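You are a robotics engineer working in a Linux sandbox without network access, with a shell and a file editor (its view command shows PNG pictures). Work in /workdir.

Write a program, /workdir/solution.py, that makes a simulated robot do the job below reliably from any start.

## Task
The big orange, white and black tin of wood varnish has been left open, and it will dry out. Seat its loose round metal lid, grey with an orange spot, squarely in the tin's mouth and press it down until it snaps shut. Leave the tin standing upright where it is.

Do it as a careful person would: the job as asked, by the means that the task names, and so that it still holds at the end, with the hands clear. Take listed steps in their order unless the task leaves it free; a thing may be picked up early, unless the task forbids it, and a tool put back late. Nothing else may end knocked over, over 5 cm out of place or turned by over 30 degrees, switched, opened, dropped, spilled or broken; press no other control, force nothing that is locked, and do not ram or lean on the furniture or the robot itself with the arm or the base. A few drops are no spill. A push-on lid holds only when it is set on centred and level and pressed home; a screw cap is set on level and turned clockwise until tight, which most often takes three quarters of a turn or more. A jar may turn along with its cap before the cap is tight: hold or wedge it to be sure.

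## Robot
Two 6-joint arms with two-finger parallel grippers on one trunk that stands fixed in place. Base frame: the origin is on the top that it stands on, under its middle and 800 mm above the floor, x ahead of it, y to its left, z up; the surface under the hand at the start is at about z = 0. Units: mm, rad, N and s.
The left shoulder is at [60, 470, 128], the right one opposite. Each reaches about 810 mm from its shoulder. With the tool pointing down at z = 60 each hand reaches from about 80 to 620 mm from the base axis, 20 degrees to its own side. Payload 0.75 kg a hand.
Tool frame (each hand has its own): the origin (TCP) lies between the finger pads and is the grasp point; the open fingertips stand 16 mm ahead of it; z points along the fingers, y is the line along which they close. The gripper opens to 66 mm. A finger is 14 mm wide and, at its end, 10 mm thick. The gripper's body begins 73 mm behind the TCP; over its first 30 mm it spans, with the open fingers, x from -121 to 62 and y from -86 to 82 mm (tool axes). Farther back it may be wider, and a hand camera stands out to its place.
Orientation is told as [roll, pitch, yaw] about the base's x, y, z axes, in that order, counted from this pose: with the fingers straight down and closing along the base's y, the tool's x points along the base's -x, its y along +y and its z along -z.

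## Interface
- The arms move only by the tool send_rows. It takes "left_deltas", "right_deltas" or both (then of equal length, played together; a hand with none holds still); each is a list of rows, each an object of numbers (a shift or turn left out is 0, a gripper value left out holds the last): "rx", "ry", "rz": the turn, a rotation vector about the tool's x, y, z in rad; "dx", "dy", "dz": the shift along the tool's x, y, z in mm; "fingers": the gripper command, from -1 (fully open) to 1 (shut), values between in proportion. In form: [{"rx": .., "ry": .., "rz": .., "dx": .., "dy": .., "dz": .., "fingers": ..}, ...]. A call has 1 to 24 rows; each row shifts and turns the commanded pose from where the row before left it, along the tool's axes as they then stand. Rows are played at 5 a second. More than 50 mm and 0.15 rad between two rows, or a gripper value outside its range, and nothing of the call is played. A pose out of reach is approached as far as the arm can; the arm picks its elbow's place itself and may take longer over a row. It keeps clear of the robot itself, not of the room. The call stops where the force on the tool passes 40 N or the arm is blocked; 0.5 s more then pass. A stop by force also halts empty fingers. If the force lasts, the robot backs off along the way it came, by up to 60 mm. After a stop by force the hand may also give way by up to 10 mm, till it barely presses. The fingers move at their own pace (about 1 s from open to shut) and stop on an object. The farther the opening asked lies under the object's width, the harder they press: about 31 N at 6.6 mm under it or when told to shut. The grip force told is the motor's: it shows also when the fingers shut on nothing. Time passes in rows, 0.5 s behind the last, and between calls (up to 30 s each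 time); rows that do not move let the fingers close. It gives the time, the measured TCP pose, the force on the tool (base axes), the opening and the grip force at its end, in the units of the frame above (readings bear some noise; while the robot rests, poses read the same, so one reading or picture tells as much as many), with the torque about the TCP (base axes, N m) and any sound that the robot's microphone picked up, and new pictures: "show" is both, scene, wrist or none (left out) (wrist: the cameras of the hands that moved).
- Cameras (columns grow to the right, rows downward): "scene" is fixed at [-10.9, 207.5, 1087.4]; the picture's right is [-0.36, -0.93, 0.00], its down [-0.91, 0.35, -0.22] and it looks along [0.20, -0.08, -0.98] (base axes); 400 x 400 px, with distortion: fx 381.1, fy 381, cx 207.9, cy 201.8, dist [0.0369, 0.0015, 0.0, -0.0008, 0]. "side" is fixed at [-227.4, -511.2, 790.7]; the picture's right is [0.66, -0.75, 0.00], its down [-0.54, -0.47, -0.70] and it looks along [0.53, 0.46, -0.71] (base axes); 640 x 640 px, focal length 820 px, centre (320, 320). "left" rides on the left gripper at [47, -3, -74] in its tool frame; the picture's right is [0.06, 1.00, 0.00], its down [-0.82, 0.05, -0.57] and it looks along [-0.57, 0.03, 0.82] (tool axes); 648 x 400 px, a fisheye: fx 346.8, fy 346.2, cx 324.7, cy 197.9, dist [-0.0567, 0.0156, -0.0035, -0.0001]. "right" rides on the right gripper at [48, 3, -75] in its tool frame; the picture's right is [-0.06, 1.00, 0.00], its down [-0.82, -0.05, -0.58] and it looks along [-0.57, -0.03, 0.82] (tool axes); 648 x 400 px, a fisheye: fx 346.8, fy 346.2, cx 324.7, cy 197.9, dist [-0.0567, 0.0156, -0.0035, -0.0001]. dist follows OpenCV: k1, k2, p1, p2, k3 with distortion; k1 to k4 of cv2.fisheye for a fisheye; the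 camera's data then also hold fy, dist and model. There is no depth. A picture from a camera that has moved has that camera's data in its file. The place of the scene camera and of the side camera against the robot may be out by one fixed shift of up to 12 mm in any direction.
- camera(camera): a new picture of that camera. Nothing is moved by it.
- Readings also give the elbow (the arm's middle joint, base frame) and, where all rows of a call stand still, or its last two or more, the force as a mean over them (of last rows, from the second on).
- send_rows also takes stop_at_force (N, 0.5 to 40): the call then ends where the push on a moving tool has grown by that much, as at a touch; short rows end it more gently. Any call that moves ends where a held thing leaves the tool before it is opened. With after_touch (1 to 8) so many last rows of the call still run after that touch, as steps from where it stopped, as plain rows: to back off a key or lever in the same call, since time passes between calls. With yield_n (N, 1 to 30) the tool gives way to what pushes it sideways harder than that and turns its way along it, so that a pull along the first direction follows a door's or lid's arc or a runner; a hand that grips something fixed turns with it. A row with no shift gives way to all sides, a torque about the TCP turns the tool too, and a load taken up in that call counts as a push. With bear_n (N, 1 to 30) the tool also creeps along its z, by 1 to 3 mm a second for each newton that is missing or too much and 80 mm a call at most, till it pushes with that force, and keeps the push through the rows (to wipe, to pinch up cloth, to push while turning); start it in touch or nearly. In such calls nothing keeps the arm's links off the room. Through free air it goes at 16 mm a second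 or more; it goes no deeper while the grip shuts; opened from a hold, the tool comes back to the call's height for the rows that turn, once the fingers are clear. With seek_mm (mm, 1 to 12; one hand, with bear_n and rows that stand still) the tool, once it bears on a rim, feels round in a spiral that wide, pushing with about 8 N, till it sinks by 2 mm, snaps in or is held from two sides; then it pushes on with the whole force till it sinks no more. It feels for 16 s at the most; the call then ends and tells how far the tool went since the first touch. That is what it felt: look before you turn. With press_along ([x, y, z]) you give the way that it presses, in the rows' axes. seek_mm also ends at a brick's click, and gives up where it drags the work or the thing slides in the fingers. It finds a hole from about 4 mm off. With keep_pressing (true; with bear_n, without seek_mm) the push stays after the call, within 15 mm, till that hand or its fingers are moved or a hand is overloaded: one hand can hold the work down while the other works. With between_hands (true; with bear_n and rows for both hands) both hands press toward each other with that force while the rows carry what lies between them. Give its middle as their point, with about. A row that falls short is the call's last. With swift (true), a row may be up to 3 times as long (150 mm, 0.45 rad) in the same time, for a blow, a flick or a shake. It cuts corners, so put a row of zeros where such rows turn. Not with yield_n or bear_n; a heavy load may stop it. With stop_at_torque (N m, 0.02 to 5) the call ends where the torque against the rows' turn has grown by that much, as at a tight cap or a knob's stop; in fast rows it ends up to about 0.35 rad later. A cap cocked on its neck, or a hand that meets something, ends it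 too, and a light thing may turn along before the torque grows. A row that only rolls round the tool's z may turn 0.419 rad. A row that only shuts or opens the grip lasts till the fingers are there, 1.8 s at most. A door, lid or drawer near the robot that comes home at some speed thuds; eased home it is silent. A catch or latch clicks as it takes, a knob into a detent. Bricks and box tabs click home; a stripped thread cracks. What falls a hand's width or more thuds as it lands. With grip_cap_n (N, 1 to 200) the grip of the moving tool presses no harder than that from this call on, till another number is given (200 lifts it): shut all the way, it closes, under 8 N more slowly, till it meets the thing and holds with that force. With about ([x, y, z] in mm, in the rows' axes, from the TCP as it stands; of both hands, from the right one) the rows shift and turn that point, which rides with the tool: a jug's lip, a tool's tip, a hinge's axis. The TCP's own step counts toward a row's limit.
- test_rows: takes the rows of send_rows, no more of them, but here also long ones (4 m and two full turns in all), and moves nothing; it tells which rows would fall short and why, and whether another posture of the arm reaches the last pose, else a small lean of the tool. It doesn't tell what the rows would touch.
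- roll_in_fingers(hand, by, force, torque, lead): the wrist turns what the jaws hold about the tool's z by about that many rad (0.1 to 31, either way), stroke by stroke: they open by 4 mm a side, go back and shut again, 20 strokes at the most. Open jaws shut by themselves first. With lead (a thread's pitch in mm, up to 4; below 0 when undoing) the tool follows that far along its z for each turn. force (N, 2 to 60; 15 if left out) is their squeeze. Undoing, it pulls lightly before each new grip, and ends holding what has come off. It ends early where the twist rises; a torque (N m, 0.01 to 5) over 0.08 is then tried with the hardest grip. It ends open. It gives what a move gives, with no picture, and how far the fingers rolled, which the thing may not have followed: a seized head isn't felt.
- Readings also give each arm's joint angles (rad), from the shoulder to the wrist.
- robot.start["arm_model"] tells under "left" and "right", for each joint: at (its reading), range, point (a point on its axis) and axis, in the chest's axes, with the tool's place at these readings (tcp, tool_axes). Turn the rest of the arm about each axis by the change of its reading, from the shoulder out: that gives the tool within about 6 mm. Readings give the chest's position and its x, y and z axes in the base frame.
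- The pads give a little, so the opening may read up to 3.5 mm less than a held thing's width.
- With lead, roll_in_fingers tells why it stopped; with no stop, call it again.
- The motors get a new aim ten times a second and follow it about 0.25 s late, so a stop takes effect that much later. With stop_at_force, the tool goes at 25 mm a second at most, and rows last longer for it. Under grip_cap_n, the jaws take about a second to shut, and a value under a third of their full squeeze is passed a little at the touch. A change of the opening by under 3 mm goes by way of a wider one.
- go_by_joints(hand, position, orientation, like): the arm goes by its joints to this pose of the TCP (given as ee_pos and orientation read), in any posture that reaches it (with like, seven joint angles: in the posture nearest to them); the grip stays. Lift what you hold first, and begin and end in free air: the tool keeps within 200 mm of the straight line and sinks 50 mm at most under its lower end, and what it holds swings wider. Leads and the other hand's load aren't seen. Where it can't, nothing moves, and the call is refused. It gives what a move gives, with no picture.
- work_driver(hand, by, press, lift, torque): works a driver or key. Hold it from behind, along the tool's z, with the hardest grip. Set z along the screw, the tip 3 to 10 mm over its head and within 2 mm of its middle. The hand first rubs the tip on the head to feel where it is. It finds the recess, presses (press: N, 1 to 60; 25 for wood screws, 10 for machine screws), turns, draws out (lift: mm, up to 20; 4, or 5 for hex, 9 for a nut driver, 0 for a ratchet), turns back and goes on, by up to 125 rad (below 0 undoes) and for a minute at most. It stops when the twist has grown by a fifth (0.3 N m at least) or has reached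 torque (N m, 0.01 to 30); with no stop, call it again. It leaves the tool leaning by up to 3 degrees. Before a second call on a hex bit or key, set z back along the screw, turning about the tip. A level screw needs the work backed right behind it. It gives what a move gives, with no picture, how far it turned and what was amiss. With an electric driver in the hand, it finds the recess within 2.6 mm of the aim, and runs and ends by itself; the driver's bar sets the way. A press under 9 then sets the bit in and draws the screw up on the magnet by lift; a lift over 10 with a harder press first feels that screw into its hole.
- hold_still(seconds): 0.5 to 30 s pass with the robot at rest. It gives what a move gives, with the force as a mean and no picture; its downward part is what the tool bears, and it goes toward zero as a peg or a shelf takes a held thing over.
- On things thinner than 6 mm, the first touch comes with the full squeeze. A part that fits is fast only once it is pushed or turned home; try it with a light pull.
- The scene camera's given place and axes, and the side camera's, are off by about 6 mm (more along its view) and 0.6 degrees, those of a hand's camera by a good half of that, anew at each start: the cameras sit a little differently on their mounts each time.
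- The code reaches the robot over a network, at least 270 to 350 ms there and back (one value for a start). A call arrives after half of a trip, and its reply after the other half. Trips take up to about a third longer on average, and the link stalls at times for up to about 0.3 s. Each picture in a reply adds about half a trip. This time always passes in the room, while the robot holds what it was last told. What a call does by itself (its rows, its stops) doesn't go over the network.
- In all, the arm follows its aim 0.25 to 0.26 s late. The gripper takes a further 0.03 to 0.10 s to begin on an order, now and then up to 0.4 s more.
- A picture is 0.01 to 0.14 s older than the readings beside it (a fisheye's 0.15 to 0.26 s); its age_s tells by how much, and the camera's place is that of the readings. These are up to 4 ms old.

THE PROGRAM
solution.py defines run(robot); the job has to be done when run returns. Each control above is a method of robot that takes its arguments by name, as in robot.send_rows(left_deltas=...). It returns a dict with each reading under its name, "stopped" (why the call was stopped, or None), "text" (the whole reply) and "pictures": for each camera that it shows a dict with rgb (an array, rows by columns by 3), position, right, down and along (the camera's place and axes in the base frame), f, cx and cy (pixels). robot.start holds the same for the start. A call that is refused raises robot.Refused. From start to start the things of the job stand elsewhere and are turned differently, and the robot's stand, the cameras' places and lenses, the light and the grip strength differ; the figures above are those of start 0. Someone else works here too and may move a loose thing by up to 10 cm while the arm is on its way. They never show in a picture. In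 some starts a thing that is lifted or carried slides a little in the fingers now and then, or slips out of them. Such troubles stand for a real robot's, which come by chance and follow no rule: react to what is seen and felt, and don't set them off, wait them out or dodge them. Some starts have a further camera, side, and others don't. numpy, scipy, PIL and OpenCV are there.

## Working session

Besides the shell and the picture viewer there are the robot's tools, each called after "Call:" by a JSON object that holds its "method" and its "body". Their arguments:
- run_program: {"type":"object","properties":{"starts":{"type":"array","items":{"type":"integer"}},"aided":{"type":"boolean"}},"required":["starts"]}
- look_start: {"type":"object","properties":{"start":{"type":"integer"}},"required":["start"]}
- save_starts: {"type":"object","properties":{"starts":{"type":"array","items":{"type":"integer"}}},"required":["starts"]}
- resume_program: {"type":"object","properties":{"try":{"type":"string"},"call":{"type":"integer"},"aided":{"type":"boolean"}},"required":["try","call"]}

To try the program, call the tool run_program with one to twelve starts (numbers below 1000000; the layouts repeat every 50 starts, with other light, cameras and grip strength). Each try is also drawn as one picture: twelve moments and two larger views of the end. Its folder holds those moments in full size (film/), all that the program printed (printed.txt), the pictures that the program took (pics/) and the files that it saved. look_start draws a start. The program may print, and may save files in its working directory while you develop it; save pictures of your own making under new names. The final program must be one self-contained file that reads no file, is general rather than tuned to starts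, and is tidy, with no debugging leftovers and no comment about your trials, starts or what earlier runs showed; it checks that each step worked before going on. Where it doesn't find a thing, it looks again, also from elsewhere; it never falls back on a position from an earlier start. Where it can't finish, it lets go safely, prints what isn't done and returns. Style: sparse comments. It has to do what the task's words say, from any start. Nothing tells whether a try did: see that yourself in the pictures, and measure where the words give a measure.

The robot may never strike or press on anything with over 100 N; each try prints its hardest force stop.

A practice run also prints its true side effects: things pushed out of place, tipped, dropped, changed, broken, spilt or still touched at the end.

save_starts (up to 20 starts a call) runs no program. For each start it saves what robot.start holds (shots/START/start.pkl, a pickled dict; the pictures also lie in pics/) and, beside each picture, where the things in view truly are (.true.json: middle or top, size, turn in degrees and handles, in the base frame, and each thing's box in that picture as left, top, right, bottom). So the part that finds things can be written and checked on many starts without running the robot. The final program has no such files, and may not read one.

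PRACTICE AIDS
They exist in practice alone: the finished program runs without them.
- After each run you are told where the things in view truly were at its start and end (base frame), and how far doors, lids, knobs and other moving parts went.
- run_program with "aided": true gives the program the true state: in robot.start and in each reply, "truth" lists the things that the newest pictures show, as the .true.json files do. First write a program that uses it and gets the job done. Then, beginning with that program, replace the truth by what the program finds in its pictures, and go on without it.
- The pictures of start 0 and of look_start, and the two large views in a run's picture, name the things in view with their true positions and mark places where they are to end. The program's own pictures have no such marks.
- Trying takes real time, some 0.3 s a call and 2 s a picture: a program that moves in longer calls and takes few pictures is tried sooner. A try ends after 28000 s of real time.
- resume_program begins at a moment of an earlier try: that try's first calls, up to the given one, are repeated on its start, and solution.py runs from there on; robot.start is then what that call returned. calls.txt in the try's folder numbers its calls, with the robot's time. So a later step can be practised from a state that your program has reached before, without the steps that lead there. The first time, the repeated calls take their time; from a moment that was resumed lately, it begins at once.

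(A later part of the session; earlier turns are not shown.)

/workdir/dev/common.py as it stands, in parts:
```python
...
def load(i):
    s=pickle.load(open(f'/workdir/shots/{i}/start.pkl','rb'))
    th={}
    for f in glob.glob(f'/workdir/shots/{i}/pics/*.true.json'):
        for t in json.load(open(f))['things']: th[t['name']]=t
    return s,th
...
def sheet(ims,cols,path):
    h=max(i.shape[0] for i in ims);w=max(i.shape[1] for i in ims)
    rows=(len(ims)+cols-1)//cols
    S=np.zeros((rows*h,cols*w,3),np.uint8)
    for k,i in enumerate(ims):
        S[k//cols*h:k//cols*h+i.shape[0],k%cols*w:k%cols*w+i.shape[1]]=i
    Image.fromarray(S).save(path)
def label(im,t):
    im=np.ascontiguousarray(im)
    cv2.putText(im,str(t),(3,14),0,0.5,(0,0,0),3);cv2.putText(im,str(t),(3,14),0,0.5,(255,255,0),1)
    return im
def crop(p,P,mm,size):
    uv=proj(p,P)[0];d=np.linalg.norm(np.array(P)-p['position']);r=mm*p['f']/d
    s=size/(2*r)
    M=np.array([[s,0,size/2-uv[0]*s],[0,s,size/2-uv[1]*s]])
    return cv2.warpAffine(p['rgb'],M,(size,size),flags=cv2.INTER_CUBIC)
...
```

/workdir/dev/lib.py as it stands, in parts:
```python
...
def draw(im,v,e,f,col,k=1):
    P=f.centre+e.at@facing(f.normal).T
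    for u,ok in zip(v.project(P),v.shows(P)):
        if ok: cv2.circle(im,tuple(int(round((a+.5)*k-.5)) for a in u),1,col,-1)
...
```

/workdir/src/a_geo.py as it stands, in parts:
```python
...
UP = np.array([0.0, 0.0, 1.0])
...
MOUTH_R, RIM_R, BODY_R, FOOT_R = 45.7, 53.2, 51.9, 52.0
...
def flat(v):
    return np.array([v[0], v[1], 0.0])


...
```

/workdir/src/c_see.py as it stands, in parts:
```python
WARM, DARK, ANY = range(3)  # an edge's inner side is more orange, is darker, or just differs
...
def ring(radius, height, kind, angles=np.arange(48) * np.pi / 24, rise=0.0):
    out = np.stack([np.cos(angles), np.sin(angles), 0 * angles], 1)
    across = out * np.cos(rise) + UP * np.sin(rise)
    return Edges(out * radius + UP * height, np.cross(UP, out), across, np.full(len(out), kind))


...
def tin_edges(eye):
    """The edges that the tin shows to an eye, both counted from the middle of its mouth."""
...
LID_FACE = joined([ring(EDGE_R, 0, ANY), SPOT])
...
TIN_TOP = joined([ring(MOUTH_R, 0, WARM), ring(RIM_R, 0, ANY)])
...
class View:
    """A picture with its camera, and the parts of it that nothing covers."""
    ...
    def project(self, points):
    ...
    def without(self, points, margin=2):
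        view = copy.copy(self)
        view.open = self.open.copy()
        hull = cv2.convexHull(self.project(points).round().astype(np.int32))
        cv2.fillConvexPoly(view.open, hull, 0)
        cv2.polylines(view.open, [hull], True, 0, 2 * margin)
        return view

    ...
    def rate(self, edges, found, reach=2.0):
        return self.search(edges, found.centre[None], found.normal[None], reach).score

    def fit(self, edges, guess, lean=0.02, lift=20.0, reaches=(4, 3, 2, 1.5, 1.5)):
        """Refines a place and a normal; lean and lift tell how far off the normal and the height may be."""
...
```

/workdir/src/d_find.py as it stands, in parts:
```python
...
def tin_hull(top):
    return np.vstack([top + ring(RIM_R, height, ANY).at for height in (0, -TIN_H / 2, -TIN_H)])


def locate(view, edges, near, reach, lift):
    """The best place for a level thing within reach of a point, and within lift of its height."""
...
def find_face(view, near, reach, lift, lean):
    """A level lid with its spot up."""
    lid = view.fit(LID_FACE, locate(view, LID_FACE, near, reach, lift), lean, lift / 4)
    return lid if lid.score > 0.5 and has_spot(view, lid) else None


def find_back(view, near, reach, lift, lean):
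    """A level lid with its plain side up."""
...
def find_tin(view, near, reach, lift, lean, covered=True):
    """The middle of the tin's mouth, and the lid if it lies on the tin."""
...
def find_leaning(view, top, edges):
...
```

```bash
cd /workdir; for f in dev/mk.sh dev/x.py dev/plan0.py dev/e12.py dev/e13.py dev/lib.py dev/common.py dev/sh.py dev/l10.py; do echo "### $f"; cat $f; done
```

```text
### dev/mk.sh
#!/bin/bash
cd /workdir/dev; cat "$@" > /workdir/solution.py
### dev/x.py
import pickle
np.set_printoptions(precision=1, suppress=True, linewidth=200)
R0 = np.diag([-1., 1., -1.])
def rpy(o): return Rotation.from_euler('xyz', o).as_matrix() @ R0
rv=turn
class Spy:
    def __init__(s,r): s.r=r; s.start=r.start; s.Refused=r.Refused; s.log=[r.start]; s.tags={}
    def __getattr__(s,n):
        def f(*a,**k):
            rep=getattr(s.r,n)(*a,**k); s.log.append(rep)
            if rep.get('stopped'): print('STOP',rep['time_s'],rep['stopped'][:120])
            return rep
        return f
    def thing(s,name):
        for rep in s.log[::-1]:
            for t in (rep.get('truth') or []):
                if t['name']==name: return t
    def at(s,name): return np.array(s.thing(name)['centre'])
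    def tag(s,t): s.tags[t]=len(s.log)-1
    def dump(s): pickle.dump((s.log,s.tags),open('log.pkl','wb'))
def park(robot):
    L=Arm(robot,'left'); p,R=L.pose()
    if p[1]<400: L.move([p[0],p[1],300]); L.move([330,470,300],rpy([0,0,0]))
def rays(p,uv):
    uv=np.atleast_2d(np.array(uv,float)); K=np.array([[p['f'],0,p['cx']],[0,p.get('fy',p['f']),p['cy']],[0,0,1.]])
    if p.get('model')=='fisheye': xy=cv2.fisheye.undistortPoints(uv[:,None],K,np.array(p['dist'],float))[:,0]
    else: xy=cv2.undistortPoints(uv[:,None],K,np.array(p.get('dist',[0]*5),float))[:,0]
    d=xy[:,:1]*p['right']+xy[:,1:]*p['down']+np.array(p['along'])
    return d/np.linalg.norm(d,axis=1,keepdims=True)
def spot(p,guess,n=(0,0,1),r=16.5):
    "lid top centre in the read frame, from the orange spot"
    n=np.array(n,float); hsv=cv2.cvtColor(cv2.GaussianBlur(p['rgb'],(3,3),0),cv2.COLOR_RGB2HSV)
    m=((hsv[...,0]>5)&(hsv[...,0]<25)&(hsv[...,1]>85)&(hsv[...,2]>40)).astype(np.uint8)
    best=None; C=np.array(p['position'])
    F=frame(n,[1,0.1,0.2])
    for c in cv2.findContours(m,cv2.RETR_EXTERNAL,cv2.CHAIN_APPROX_NONE)[0]:
        if len(c)<40: continue
        d=rays(p,c[:,0]); P=C+d*(((np.array(guess)-C)@n)/(d@n))[:,None]; q=P@F[:,:2]
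        s=np.linalg.lstsq(np.c_[2*q,np.ones(len(q))],(q**2).sum(1),rcond=None)[0]; rr=np.sqrt(s[2]+s[0]**2+s[1]**2)
        e=np.std(np.linalg.norm(q-s[:2],axis=1)); cen=F[:,:2]@s[:2]+n*(np.array(guess)@n)
        if 12<rr<21 and e<1.2 and np.linalg.norm(cen-guess)<45 and (best is None or e<best[0]): best=(e,C+(cen-C)*r/(rr+0.15))
    return None if best is None else best[1]
### dev/plan0.py
CAM=np.array([48.,3,-75]); SIGHT=np.array([-np.sin(np.radians(15)),0,np.cos(np.radians(15))])
def room(pts,tin):
    d=np.maximum(np.hypot(*(pts[:,:2]-tin[:2]).T)-TIN_R,pts[:,2]-TIN_H-LID_T)
    return d.min()
def pole(pts): return (np.hypot(pts[:,0],pts[:,1])-np.where(pts[:,2]<110,55,30)).min()
def strain(A,poses,w=66):
    c=0; H=hand_points(w); last=None
    for p,R in poses:
        q=A.ik(p,R); m=A.margin(q)
        if m<0 or pole(p+H@R.T)<25 or (last is not None and np.abs(q-last).max()>2): return np.inf
        c=max(c,max(0,.4-m)*5); last=q
    return c+.12*np.linalg.norm(A.ik(*poses[0])-A.aim)
def travel(A,p,R,tin,**o):
    P=A.sweep(p,R,30); H=hand_points(66)
    need=np.array([max(0,150-(a+H@b.T)[:,2].min()) for a,b in P])
    P=[(a+UP*n,b) for (a,b),n in zip(P,need)]
    path=A.line(*P[0])+P[1:]+A.line(p,R,start=P[-1])
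    ok=A.follow(path,**o)
    print('  travel',len(path),'minmargin %.2f'%min(A.margin(A.ik(*x)) for x in path),'lag',A.lag(),'t',A.reply['time_s'])
def viewpose(target,d,dist,roll):
    "camera looks along d at target"
    G=frame(d,heading(roll))@frame(SIGHT,[1,0,0]).T
    return target-unit(d)*dist-G@CAM,G
### dev/e12.py
def run(robot):
    b=robot=Spy(robot); h='right'; park(robot); A=Arm(robot,h); Z=UP; TIN='wood varnish tin'
    delta,q=calib(robot.start['pictures'][h],*A.pose(),66)
    tin=b.at(TIN)
    A.move([tin[0]+100,tin[1]-50,260],rpy([0,0,0]),show='wrist')
    c=b.at('lid')+[0,0,1]
    u=flat(tin-c); D=np.linalg.norm(u); u/=D; v=np.cross(Z,u)
    w=38; tip=np.array([3.5,w/2+8.3,17]); A0=-4
    def RR(al,N=Z):
        uu=unit(u-N*(u@N)); al=np.radians(al); z=uu*np.sin(al)-N*np.cos(al); n=uu*np.cos(al)+N*np.sin(al)
        return frame(z,np.cross(n,z))
    R=RR(A0); a=c-u*64
    A.move(a+Z*130-R@tip,R,width=w)
    A.move(a+Z*35-R@tip,R,wait=2,show='wrist')
    s,N=lidfit(fixed(A.reply,h,delta),c); print(s-c,np.degrees(N[:2]),A.lag())
    R=RR(A0,N); a=s-u*62; a[2]=s[2]-(a-s)[:2]@N[:2]/N[2]-1
    A.move(a+Z*5-R@tip,R,step=10)
    A.touch_down(20)
    def TP(): T,Rm=A.pose(); return T+Rm@tip
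    def rep_(tag):
        t=b.thing('lid'); tn=b.at(TIN); b.tag(tag)
        print(tag,'tilt',t['tilt'],'z',t['centre'][2],'tin %.0f'%np.linalg.norm((tn-tin)[:2]),'lag',np.array([u,v,Z])@A.lag(),A.read('finger_force'),A.read('opening'))
    a0=s+u*(D-104-52-1.5); a0[2]=TP()[2]
    A.move(a0+u*7-R@tip,step=4,touching=True,show='wrist'); rep_('pushed')
    def at(t,al,foot,r,tp=tip):
        t=np.radians(t); Rk=rv(-v*np.radians(al-A0))@R
        return foot-u*r*np.cos(t)+Z*r*np.sin(t)-Rk@tp,Rk
    T=[0,2,15,30,45,60]; AL=[-4,-4,-4,-4,5,25]; EX=[7,9,14,18,19,19]; PRE=[0,0,0,0,1,2]
    for k0,k1,n in ((0,3,12),(3,5,12)):
        P=[]
        for x in np.linspace(k0,k1,n+1)[1:]:
            t,al,ex,pre=[np.interp(x,range(len(T)),y) for y in (T,AL,EX,PRE)]
            P.append(at(t,al,a0+u*(104+ex),104-pre))
        A.follow(P,touching=True,show='wrist'); rep_(f'arc {T[k1]}')
        if b.thing('lid')['tilt']<2: return b.dump()
        if k0==0: p=TP(); foot=a0+u*((p-a0)@u+np.sqrt(104**2-(p-a0)[2]**2)); print('foot',(foot-a0)@u-104)
    foot=foot+u*1.5
    r=np.linalg.norm(TP()-foot); print('r %.1f'%r)
    A.follow([at(t,al,foot,r-2.5) for t,al in zip(np.linspace(60,82,9)[1:],np.linspace(25,46,9)[1:])],touching=True,show='wrist'); rep_('top')
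    print('r %.1f'%np.linalg.norm(TP()-foot))
    mid=np.array([3.5,0,17]); p,Rk=A.goal(); m=p+Rk@mid-foot; tm=np.degrees(np.arctan2(m[2],-m@u))
    A.move(*at(tm,48,foot,r-1,mid),step=4,touching=True,wait=2,show='wrist'); rep_('let go')
    low=np.array([3.5,-w/2,17])
    A.move(*at(48,44,foot,r-22,low),step=5,touching=True,show='wrist'); rep_('in')
    A.move(*at(48,42,foot,r-22,mid),step=5,width=0,wait=4,touching=True,show='wrist'); rep_('shut')
    A.shift(Z*40-u*30,step=8,show='wrist',wait=2); rep_('lift')
    b.dump()
### dev/e13.py
def run(robot):
    b=robot=Spy(robot); h='right'; park(robot); A=Arm(robot,h); Z=UP; TIN='wood varnish tin'
    tin=flat(b.at(TIN)); robot.camera(camera='scene')
    def go(tag,opts,w=66,show='wrist'):
        cs=[strain(A,[o],w) for o in opts]; k=int(np.argmin(cs))
        if not np.isfinite(cs[k]): print(tag,'none'); return
        travel(A,*opts[k],tin,width=w,wait=2,show=show); b.tag(tag); return opts[k]
    go('first',[viewpose(tin+[40,0,60],-Z,360,r) for r in np.radians(range(0,360,30))],show='both')
    if b.thing('lid') is None: print('no lid'); return b.dump()
    c=b.at('lid'); t=b.thing('lid'); u=unit(flat(tin-c)); v=np.cross(Z,u)
    go('over',[viewpose((tin+flat(c))/2+Z*60,-Z,300,bearing(v)+r) for r in (0,np.pi)])
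    for az in (-50,30):
        go(f'obl{az}',[viewpose(tin+Z*70,tipped(-heading(np.radians(az)),35),280,r) for r in np.radians(az+np.array([0,90,180,270]))])
    if c[2]<10:
        o=[]
        for s in (1,-1):
            R=frame(-Z,v*s); o.append((c-u*62+Z*50-R@[3.5,s*0,17]+R[:,0]*10-u*27,R))
        go('close',o,38)
    elif c[2]>100:
        go('close',[(c*[1,1,0]-u*65+Z*175,frame(-Z,u*s)) for s in (1,-1)])
    else:
        n=-u*np.sin(np.radians(t['tilt']))+Z*np.cos(np.radians(t['tilt'])); up=np.cross(v,n); up*=np.sign(up[2]); o=[]
        for be in np.radians([25,35,45]):
            for s in (1,-1):
                e=v*s*np.cos(be)+up*np.sin(be)
                for f in (1,-1):
                    R=frame(-e,np.cross(n,e)*f); p=c+e*(52+17+45)+n*25
                    if (p+hand_points(30)@R.T)[:,2].min()>55: o.append((p,R))
        go('close',o,30)
    o=[]
    for az in np.radians(range(-120,31,15)):
        z=tipped(-heading(az),72)
        for f in (1,-1):
            R=frame(z,np.cross(Z,z)*f); o.append((tin+heading(az)*60+Z*150-R@[3.5,0,47],R))
    go('lay',o,0,show='both'); print(np.degrees(A.aim),np.degrees(A.read('joint angles')))
    r=robot.test_rows(right_deltas=[{'dz':-100},{'rz':3.}]); print(r['text'][:300])
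    b.dump()
### dev/lib.py
from common import *
import time
for f in ('../src/a_geo.py','../src/b_arm.py','../src/c_see.py','../src/d_find.py','../src/e_hand.py','x.py','fit.py'): exec(open(f).read())
STARTS=(1,4,6,13,16,19,24,25,44,49)
class Rb:
    def __init__(s,start): s.start=start
def draw(im,v,e,f,col,k=1):
    P=f.centre+e.at@facing(f.normal).T
    for u,ok in zip(v.project(P),v.shows(P)):
        if ok: cv2.circle(im,tuple(int(round((a+.5)*k-.5)) for a in u),1,col,-1)
def lidnormal(t,tin):
    if t['tilt']<5 or t['tilt']>175: return UP
    u=unit(flat(np.array(t['centre'])-tin)); a=np.radians(t['tilt']); return u*np.sin(a)+UP*np.cos(a)
### dev/common.py
import pickle,json,glob,os,numpy as np,cv2
from PIL import Image
def load(i):
    s=pickle.load(open(f'/workdir/shots/{i}/start.pkl','rb'))
    th={}
    for f in glob.glob(f'/workdir/shots/{i}/pics/*.true.json'):
        for t in json.load(open(f))['things']: th[t['name']]=t
    return s,th
def proj(p,P):
    P=np.atleast_2d(np.array(P,float))-np.array(p['position'])
    x,y,z=P@np.array(p['right']),P@np.array(p['down']),P@np.array(p['along'])
    m=p.get('model');d=p.get('dist')
    if m=='fisheye':
        r=np.hypot(x,y)+1e-9;t=np.arctan2(r,z)
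        td=t*(1+d[0]*t**2+d[1]*t**4+d[2]*t**6+d[3]*t**8)
        u,v=x/r*td,y/r*td
    else:
        u,v=x/z,y/z
        if d is not None:
            r2=u*u+v*v;k=1+d[0]*r2+d[1]*r2**2+d[4]*r2**3
            u,v=u*k+2*d[2]*u*v+d[3]*(r2+2*u*u),v*k+d[2]*(r2+2*v*v)+2*d[3]*u*v
    return np.stack([p['f']*u+p['cx'],p.get('fy',p['f'])*v+p['cy']],1)
def sheet(ims,cols,path):
    h=max(i.shape[0] for i in ims);w=max(i.shape[1] for i in ims)
    rows=(len(ims)+cols-1)//cols
    S=np.zeros((rows*h,cols*w,3),np.uint8)
    for k,i in enumerate(ims):
        S[k//cols*h:k//cols*h+i.shape[0],k%cols*w:k%cols*w+i.shape[1]]=i
    Image.fromarray(S).save(path)
def label(im,t):
    im=np.ascontiguousarray(im)
    cv2.putText(im,str(t),(3,14),0,0.5,(0,0,0),3);cv2.putText(im,str(t),(3,14),0,0.5,(255,255,0),1)
    return im
def crop(p,P,mm,size):
    uv=proj(p,P)[0];d=np.linalg.norm(np.array(P)-p['position']);r=mm*p['f']/d
    s=size/(2*r)
    M=np.array([[s,0,size/2-uv[0]*s],[0,s,size/2-uv[1]*s]])
    return cv2.warpAffine(p['rgb'],M,(size,size),flags=cv2.INTER_CUBIC)
def ortho(p,c,half,res,n=None):
    g=np.arange(-half,half,res)+res/2
    X,Y=np.meshgrid(g,g)
    P=np.array(c,float)+np.stack([X.ravel(),-Y.ravel(),0*X.ravel()],1)
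    uv=proj(p,P).astype(np.float32).reshape(len(g),len(g),2)
    return cv2.remap(p['rgb'],uv[...,0],uv[...,1],cv2.INTER_CUBIC)
def runlog(r):
    log,tags=pickle.load(open(f'/workdir/runs/{r}/log.pkl','rb')); return log,tags
def truth(log,name,upto=None):
    for rep in log[:upto][::-1]:
        for t in rep.get('truth') or []:
            if t['name']==name: return t
### dev/sh.py
import sys
from common import *
# usage: sh.py out cols scale files...
out,cols,sc=sys.argv[1],int(sys.argv[2]),float(sys.argv[3])
ims=[]
for f in sys.argv[4:]:
    im=np.array(Image.open(f).convert('RGB'))
    if sc!=1: im=cv2.resize(im,None,fx=sc,fy=sc,interpolation=cv2.INTER_CUBIC if sc>1 else cv2.INTER_AREA)
    ims.append(label(im,'/'.join(f.split('/')[-3::2])[:-4]))
sheet(ims,cols,out)
### dev/l10.py
from lib import *
cal={}
import sys
for s in [int(a) for a in sys.argv[1:]] or STARTS:
    log,tags=runlog(f'017_start{s}'); H=Hand(Rb(log[0]),'right'); t0=time.time()
    top=flat(truth(log,'wood varnish tin')['centre'])+UP*117; L=truth(log,'lid'); lc=np.array(L['centre'])
    reps=[log[tags[t]] for t in ('first','obl-50','obl30') if t in tags]
    H.find_mount(reps); cov=lc[2]>100; tin=H.find_offsets(reps,top+[5,5,0],cov,36,.1); o1=H.offset; tin=H.find_offsets(reps,tin,cov,24,.05)
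    print(s,'off',np.degrees(o1),np.degrees(H.offset),'tin',tin-top,'%.1fs'%(time.time()-t0))
    cal[s]=(H.offset,H.mount,tin)
    for t in tags:
        v=H.view(log[tags[t]]); f,l=find_tin(v,tin,30,12,.04,cov or t in('first','over')); kind='top'
        if not l: l=find_leaning(v,f.centre if f else tin,LID_FACE); kind='lean'
        vt=v.without(tin_hull(f.centre if f else tin)); c=flat(tin)+UP*3
        if not l: l=find_face(vt,c,250,12,.02); kind='face'
        if not l: l=find_back(vt,c,250,12,.02); kind='back'
        m='   %-7s'%t+(' tin %.2f %s %s'%(f.score,f.centre-tin,np.degrees(f.normal[:2])) if f else ' no tin')
        if l: m+=' | %s %.2f rel %s tilt %.1f/%d'%(kind,l.score,l.centre-(f.centre if f else tin)-(lc-top),np.degrees(np.arccos(l.normal[2])),L['tilt'])
        print(m)
pickle.dump(cal,open('cal.pkl','wb'))
```

View /workdir/start0/pics/000_scene.png

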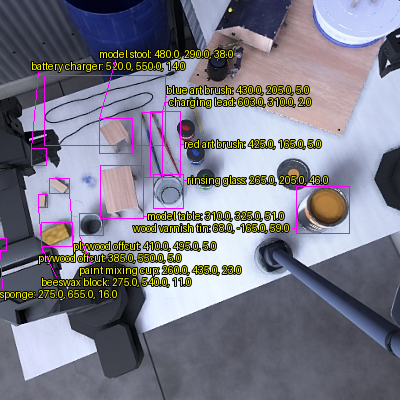

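View /workdir/start0/pics/000_side.png

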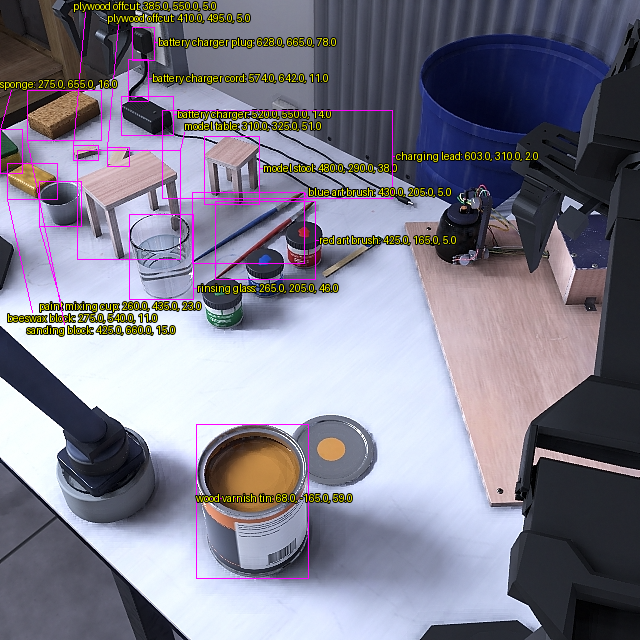

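```bash
cd /workdir/dev; cat > l11.py <<'EOF'
from lib import *
ims=[]
for i in range(50):
    s,th=load(i); p=s['pictures']['scene']; t=np.array(th['wood varnish tin']['centre'])
    im=crop(p,t*[1,1,0]+[0,0,40],230,200); ims.append(label(im,i))
    l=th.get('lid')
    print(i,t[:2], (np.array(l['centre'])-t*[1,1,0], l['tilt']) if l else '', 'side' in s['pictures'], end=' ; ' if i%2==0 else '\n')
sheet(ims,10,'v.png')
EOF
rm -f v.png; python3 l11.py
```

```text
0 [  68. -165.]  True ; 1 [ 204. -254.] (array([-3., 74., 49.]), 67) True
2 [ 117. -138.]  True ; 3 [  96. -159.]  True
4 [ 143. -152.] (array([124.,  98.,   2.]), 180) True ; 5 [181.  38.] (array([ 33., -63.,  49.]), 70) True
6 [158. -78.] (array([ 42., -27., 119.]), 0) True ; 7 [ 118. -207.] (array([ 82., -98.,   2.]), 0) True
8 [179. -58.] (array([ 21., -47., 119.]), 0) True ; 9 [166. -93.]  True
10 [133. -34.] (array([  67., -121.,    2.]), 0) True ; 11 [ 162. -110.] (array([  78., -113.,    2.]), 180) True
12 [  62. -122.]  True ; 13 [ 131. -101.]  True
14 [ 158. -190.]  True ; 15 [ 162. -164.]  True
16 [ 145. -128.] (array([115., -83.,   2.]), 180) True ; 17 [ 128. -110.]  True
18 [  91. -203.] (array([109.,  -2.,   2.]), 0) True ; 19 [  60. -211.]  True
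20 [ 141. -183.]  True ; 21 [  86. -235.] (array([114., -70.,   2.]), 0) True
22 [ 178. -172.] (array([ 22.,  17., 119.]), 0) True ; 23 [133. -91.]  True
24 [ 197. -225.]  True ; 25 [ 115. -180.] (array([61., 13., 51.]), 82) True
26 [  79. -235.] (array([121., -70.,   2.]), 0) True ; 27 [169. -52.]  True
28 [ 103. -172.] (array([103., -35.,   2.]), 0) True ; 29 [200. -12.] (array([  7., -74.,  48.]), 66) True
30 [141.  43.] (array([  59., -148.,    2.]), 0) False ; 31 [ 103. -178.] (array([158.,  22.,   2.]), 180) True
32 [161.  21.] (array([  39., -126.,    2.]), 0) True ; 33 [164.  40.] (array([  36., -145.,    2.]), 0) True
34 [199. -87.] (array([   8., -147.,    2.]), 180) True ; 35 [131.  61.] (array([  69., -116.,    2.]), 0) True
36 [162.  76.] (array([  38., -131.,    2.]), 0) True ; 37 [143. -37.] (array([145., -33.,   2.]), 180) True
38 [  88. -202.] (array([ 112., -103.,    2.]), 0) True ; 39 [  74. -250.] (array([126., -55.,   2.]), 0) True
40 [ 153. -159.]  True ; 41 [  94. -178.]  True
42 [  79. -235.] (array([121., -70.,   2.]), 0) True ; 43 [153. -29.] (array([ 49., -37.,  51.]), 83) True
44 [ 198. -147.] (array([  2.,  -8., 119.]), 0) False ; 45 [117. -78.]  True
46 [  84. -215.] (array([116., -90.,   2.]), 0) True ; 47 [ 105. -170.] (array([  95., -135.,    2.]), 0) True
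48 [177. -30.] (array([  -5., -155.,    2.]), 180) True ; 49 [159. -73.]  True
```

View /workdir/dev/v.png

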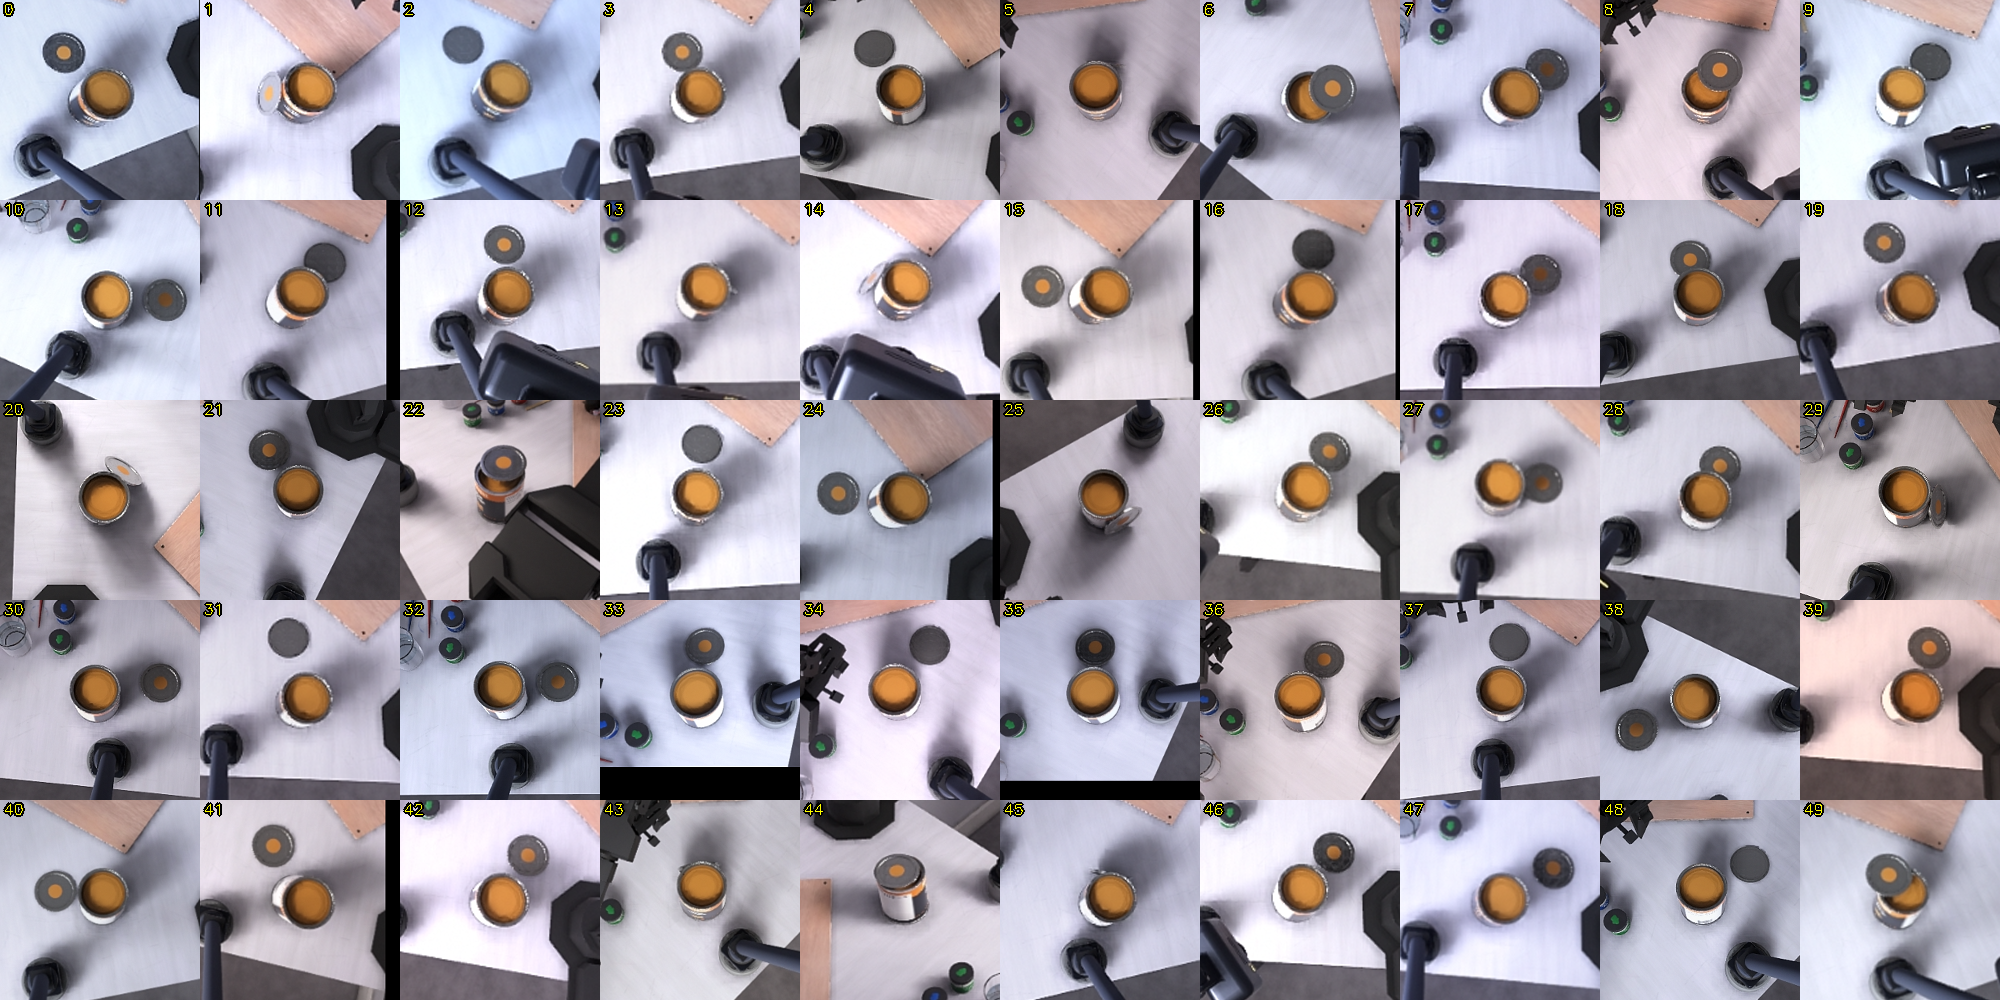

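```bash
cd /workdir/dev; cat > l12.py <<'EOF'
from lib import *
for i in range(60):
    s,th=load(i); p=s['pictures']['scene']; t=flat(th['wood varnish tin']['centre'])+UP*117
    t0=time.time(); v=View(p); near=np.array([250,-100,117.])
    f,l=find_tin(v,near,380,0,.01,False); m='%d '%i
    if not f: f,l=find_tin(v,near,380,0,.01,True); m+='cov '
    m+=('tin %.2f %s'%(f.score,f.centre-t) if f else 'NO TIN')+(' top %.2f %s'%(l.score,l.centre-t) if l else '')
    if f and not l:
        vt=v.without(tin_hull(f.centre),1); c=flat(f.centre)+UP*3
        l=find_face(vt,c,280,0,.01); k='face'
        if not l: l=find_back(vt,c,280,0,.01); k='back'
        if not l: l=find_leaning(v,f.centre,LID_FACE); k='lean'
        m+=' %s %.2f %s'%(k,l.score,l.centre-flat(f.centre)) if l else ' no lid'
    L=th.get('lid')
    print(m,'| true',(np.array(L['centre'])-flat(t),L['tilt']) if L else '','%.1fs'%(time.time()-t0))
EOF
python3 l12.py
```

```text
0 cov NO TIN | true  2.4s
1 cov NO TIN | true (array([-3., 74., 49.]), 67) 2.1s
2 cov NO TIN | true  2.0s
3 cov NO TIN | true  2.1s
4 cov NO TIN | true (array([124.,  98.,   2.]), 180) 2.0s
5 cov NO TIN | true (array([ 33., -63.,  49.]), 70) 2.2s
6 cov NO TIN | true (array([ 42., -27., 119.]), 0) 1.9s
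7 cov NO TIN | true (array([ 82., -98.,   2.]), 0) 2.1s
8 cov NO TIN | true (array([ 21., -47., 119.]), 0) 2.0s
9 cov NO TIN | true  2.0s
10 cov NO TIN | true (array([  67., -121.,    2.]), 0) 2.0s
11 cov NO TIN | true (array([  78., -113.,    2.]), 180) 1.8s
12 cov NO TIN | true  2.0s
13 cov NO TIN | true  2.0s
14 cov NO TIN | true  2.0s
15 cov NO TIN | true  2.1s
16 cov NO TIN | true (array([115., -83.,   2.]), 180) 2.1s
17 cov NO TIN | true  2.0s
18 cov NO TIN | true (array([109.,  -2.,   2.]), 0) 1.7s
19 cov NO TIN | true  2.1s
20 cov NO TIN | true  1.7s
21 cov NO TIN | true (array([114., -70.,   2.]), 0) 1.6s
22 cov NO TIN | true (array([ 22.,  17., 119.]), 0) 2.2s
23 cov NO TIN | true  2.3s
24 cov NO TIN | true  2.3s
25 cov NO TIN | true (array([61., 13., 51.]), 82) 1.5s
26 cov NO TIN | true (array([121., -70.,   2.]), 0) 2.2s
27 cov NO TIN | true  2.4s
28 cov NO TIN | true (array([103., -35.,   2.]), 0) 2.4s
29 cov NO TIN | true (array([  7., -74.,  48.]), 66) 1.6s
30 cov NO TIN | true (array([  59., -148.,    2.]), 0) 2.1s
31 cov NO TIN | true (array([158.,  22.,   2.]), 180) 2.7s
32 cov NO TIN | true (array([  39., -126.,    2.]), 0) 2.6s
33 cov NO TIN | true (array([  36., -145.,    2.]), 0) 1.8s
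34 cov NO TIN | true (array([   8., -147.,    2.]), 180) 2.6s
35 cov NO TIN | true (array([  69., -116.,    2.]), 0) 1.9s
36 cov NO TIN | true (array([  38., -131.,    2.]), 0) 2.6s
37 cov NO TIN | true (array([145., -33.,   2.]), 180) 2.6s
38 cov NO TIN | true (array([ 112., -103.,    2.]), 0) 2.0s
39 cov NO TIN | true (array([126., -55.,   2.]), 0) 2.6s
40 cov NO TIN | true  2.5s
41 cov NO TIN | true  2.3s
42 cov NO TIN | true (array([121., -70.,   2.]), 0) 2.4s
43 cov NO TIN | true (array([ 49., -37.,  51.]), 83) 2.5s
44 cov NO TIN | true (array([  2.,  -8., 119.]), 0) 2.4s
45 cov NO TIN | true  2.5s
46 cov NO TIN | true (array([116., -90.,   2.]), 0) 2.5s
47 cov NO TIN | true (array([  95., -135.,    2.]), 0) 2.4s
48 cov NO TIN | true (array([  -5., -155.,    2.]), 180) 2.2s
49 cov NO TIN | true  2.2s
50 cov NO TIN | true  2.5s
51 cov NO TIN | true (array([-3., 74., 49.]), 67) 2.8s
52 cov NO TIN | true (array([145.,  32.,   2.]), 180) 2.8s
53 cov NO TIN | true (array([120.,   4.,   2.]), 0) 2.2s
54 cov NO TIN | true  2.5s
55 cov NO TIN | true (array([ 33., -63.,  49.]), 70) 2.2s
56 cov NO TIN | true (array([ 42., -27., 119.]), 0) 2.5s
57 cov NO TIN | true (array([ 82., -98.,   2.]), 0) 2.6s
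58 cov NO TIN | true (array([ 21., -47., 119.]), 0) 2.4s
59 cov NO TIN | true (array([  76., -116.,    2.]), 180) 2.9s<string>:123: RuntimeWarning: divide by zero encountered in divide
<string>:147: RuntimeWarning: invalid value encountered in multiply
```

```bash
cd /workdir/dev; cat > l13.py <<'EOF'
from lib import *
ims=[]
for i in (0,2,6,8,13,22,25,44,49,31):
    s,th=load(i); p=s['pictures']['scene']; t=flat(th['wood varnish tin']['centre'])+UP*117
    v=View(p); im=cv2.resize(p['rgb'],None,fx=5,fy=5,interpolation=cv2.INTER_CUBIC)
    f=locate(v,TIN_TOP,t,40,0); 
    print(i,v.eye,f.centre-t,'%.2f'%f.score,[round(v.rate(TIN_TOP,f,r),2) for r in (2,3,4,5)],[round(v.rate(ring(MOUTH_R,0,WARM),f,r),2) for r in (2,3,4,5)])
    g=v.fit(tin_edges(v.eye-f.centre),f,.01,.1); print('    ',g.centre-t,g.score)
    draw(im,v,tin_edges(v.eye-f.centre),f,(0,255,0),5)
    u=(v.project(t)*5).astype(int); ims.append(label(np.pad(im,((200,200),(200,200),(0,0)))[u[1]:u[1]+400,u[0]:u[0]+400],i))
sheet(ims,5,'v.png')
EOF
rm -f v.png; python3 l13.py
```

```text
0 [ -10.9  207.5 1087.4] [4. 7. 0.] 0.79 [np.float64(0.79), np.float64(0.87), np.float64(0.88), np.float64(0.88)] [np.float64(0.82), np.float64(0.91), np.float64(0.92), np.float64(0.92)]
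     [ 2.8  8.4 -0. ] 0.5817124983843636
2 [-121.1  184.1 1088.2] [15. -2.  0.] 0.79 [np.float64(0.79), np.float64(0.84), np.float64(0.86), np.float64(0.86)] [np.float64(0.83), np.float64(0.9), np.float64(0.92), np.float64(0.92)]
     [13.2 -0.2 -0. ] 0.5241877050960765
6 [  46.4   -5.7 1087.7] [11. -8.  0.] 0.48 [np.float64(0.48), np.float64(0.55), np.float64(0.58), np.float64(0.58)] [np.float64(0.46), np.float64(0.55), np.float64(0.58), np.float64(0.58)]
     [11.2 -8.5 -0. ] 0.3658766292390369
8 [ -99.4  113.8 1216.5] [  0. -16.   0.] 0.51 [np.float64(0.51), np.float64(0.57), np.float64(0.6), np.float64(0.61)] [np.float64(0.46), np.float64(0.54), np.float64(0.57), np.float64(0.57)]
     [ -1.6 -14.6  -0. ] 0.3642008725334616
13 [ -99.8   45.3 1120.6] [13. -3.  0.] 0.75 [np.float64(0.75), np.float64(0.83), np.float64(0.87), np.float64(0.88)] [np.float64(0.77), np.float64(0.86), np.float64(0.91), np.float64(0.92)]
     [12.5 -3.1 -0. ] 0.4913700328153722
22 [ -97.5 -584.6  762.9] [10. 15.  0.] 0.45 [np.float64(0.45), np.float64(0.54), np.float64(0.58), np.float64(0.59)] [np.float64(0.4), np.float64(0.48), np.float64(0.51), np.float64(0.52)]
     [ 7.9 12.3  0. ] 0.47946301628561583
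25 [ 324.8 -279.7 1072.6] [6. 5. 0.] 0.74 [np.float64(0.74), np.float64(0.79), np.float64(0.78), np.float64(0.8)] [np.float64(0.65), np.float64(0.72), np.float64(0.78), np.float64(0.82)]
     [ 6.4  5.5 -0. ] 0.7642640613374256
44 [ 791.2  611.9 1182.1] [-15. -10.   0.] 0.37 [np.float64(0.37), np.float64(0.38), np.float64(0.37), np.float64(0.36)] [np.float64(-0.09), np.float64(-0.13), np.float64(-0.16), np.float64(-0.17)]
     [-14.3  -4.    0. ] 0.3836051436031566
49 [-128.6  221.3 1086.4] [1. 5. 0.] 0.44 [np.float64(0.44), np.float64(0.53), np.float64(0.59), np.float64(0.63)] [np.float64(0.44), np.float64(0.52), np.float64(0.57), np.float64(0.61)]
     [0.4 6.5 0. ] 0.28239213719087486
31 [ -29.3   -7.1 1107.7] [-3. -3.  0.] 0.80 [np.float64(0.8), np.float64(0.87), np.float64(0.89), np.float64(0.9)] [np.float64(0.78), np.float64(0.87), np.float64(0.91), np.float64(0.92)]
     [-3.4 -2.1 -0. ] 0.7549011593773252
```

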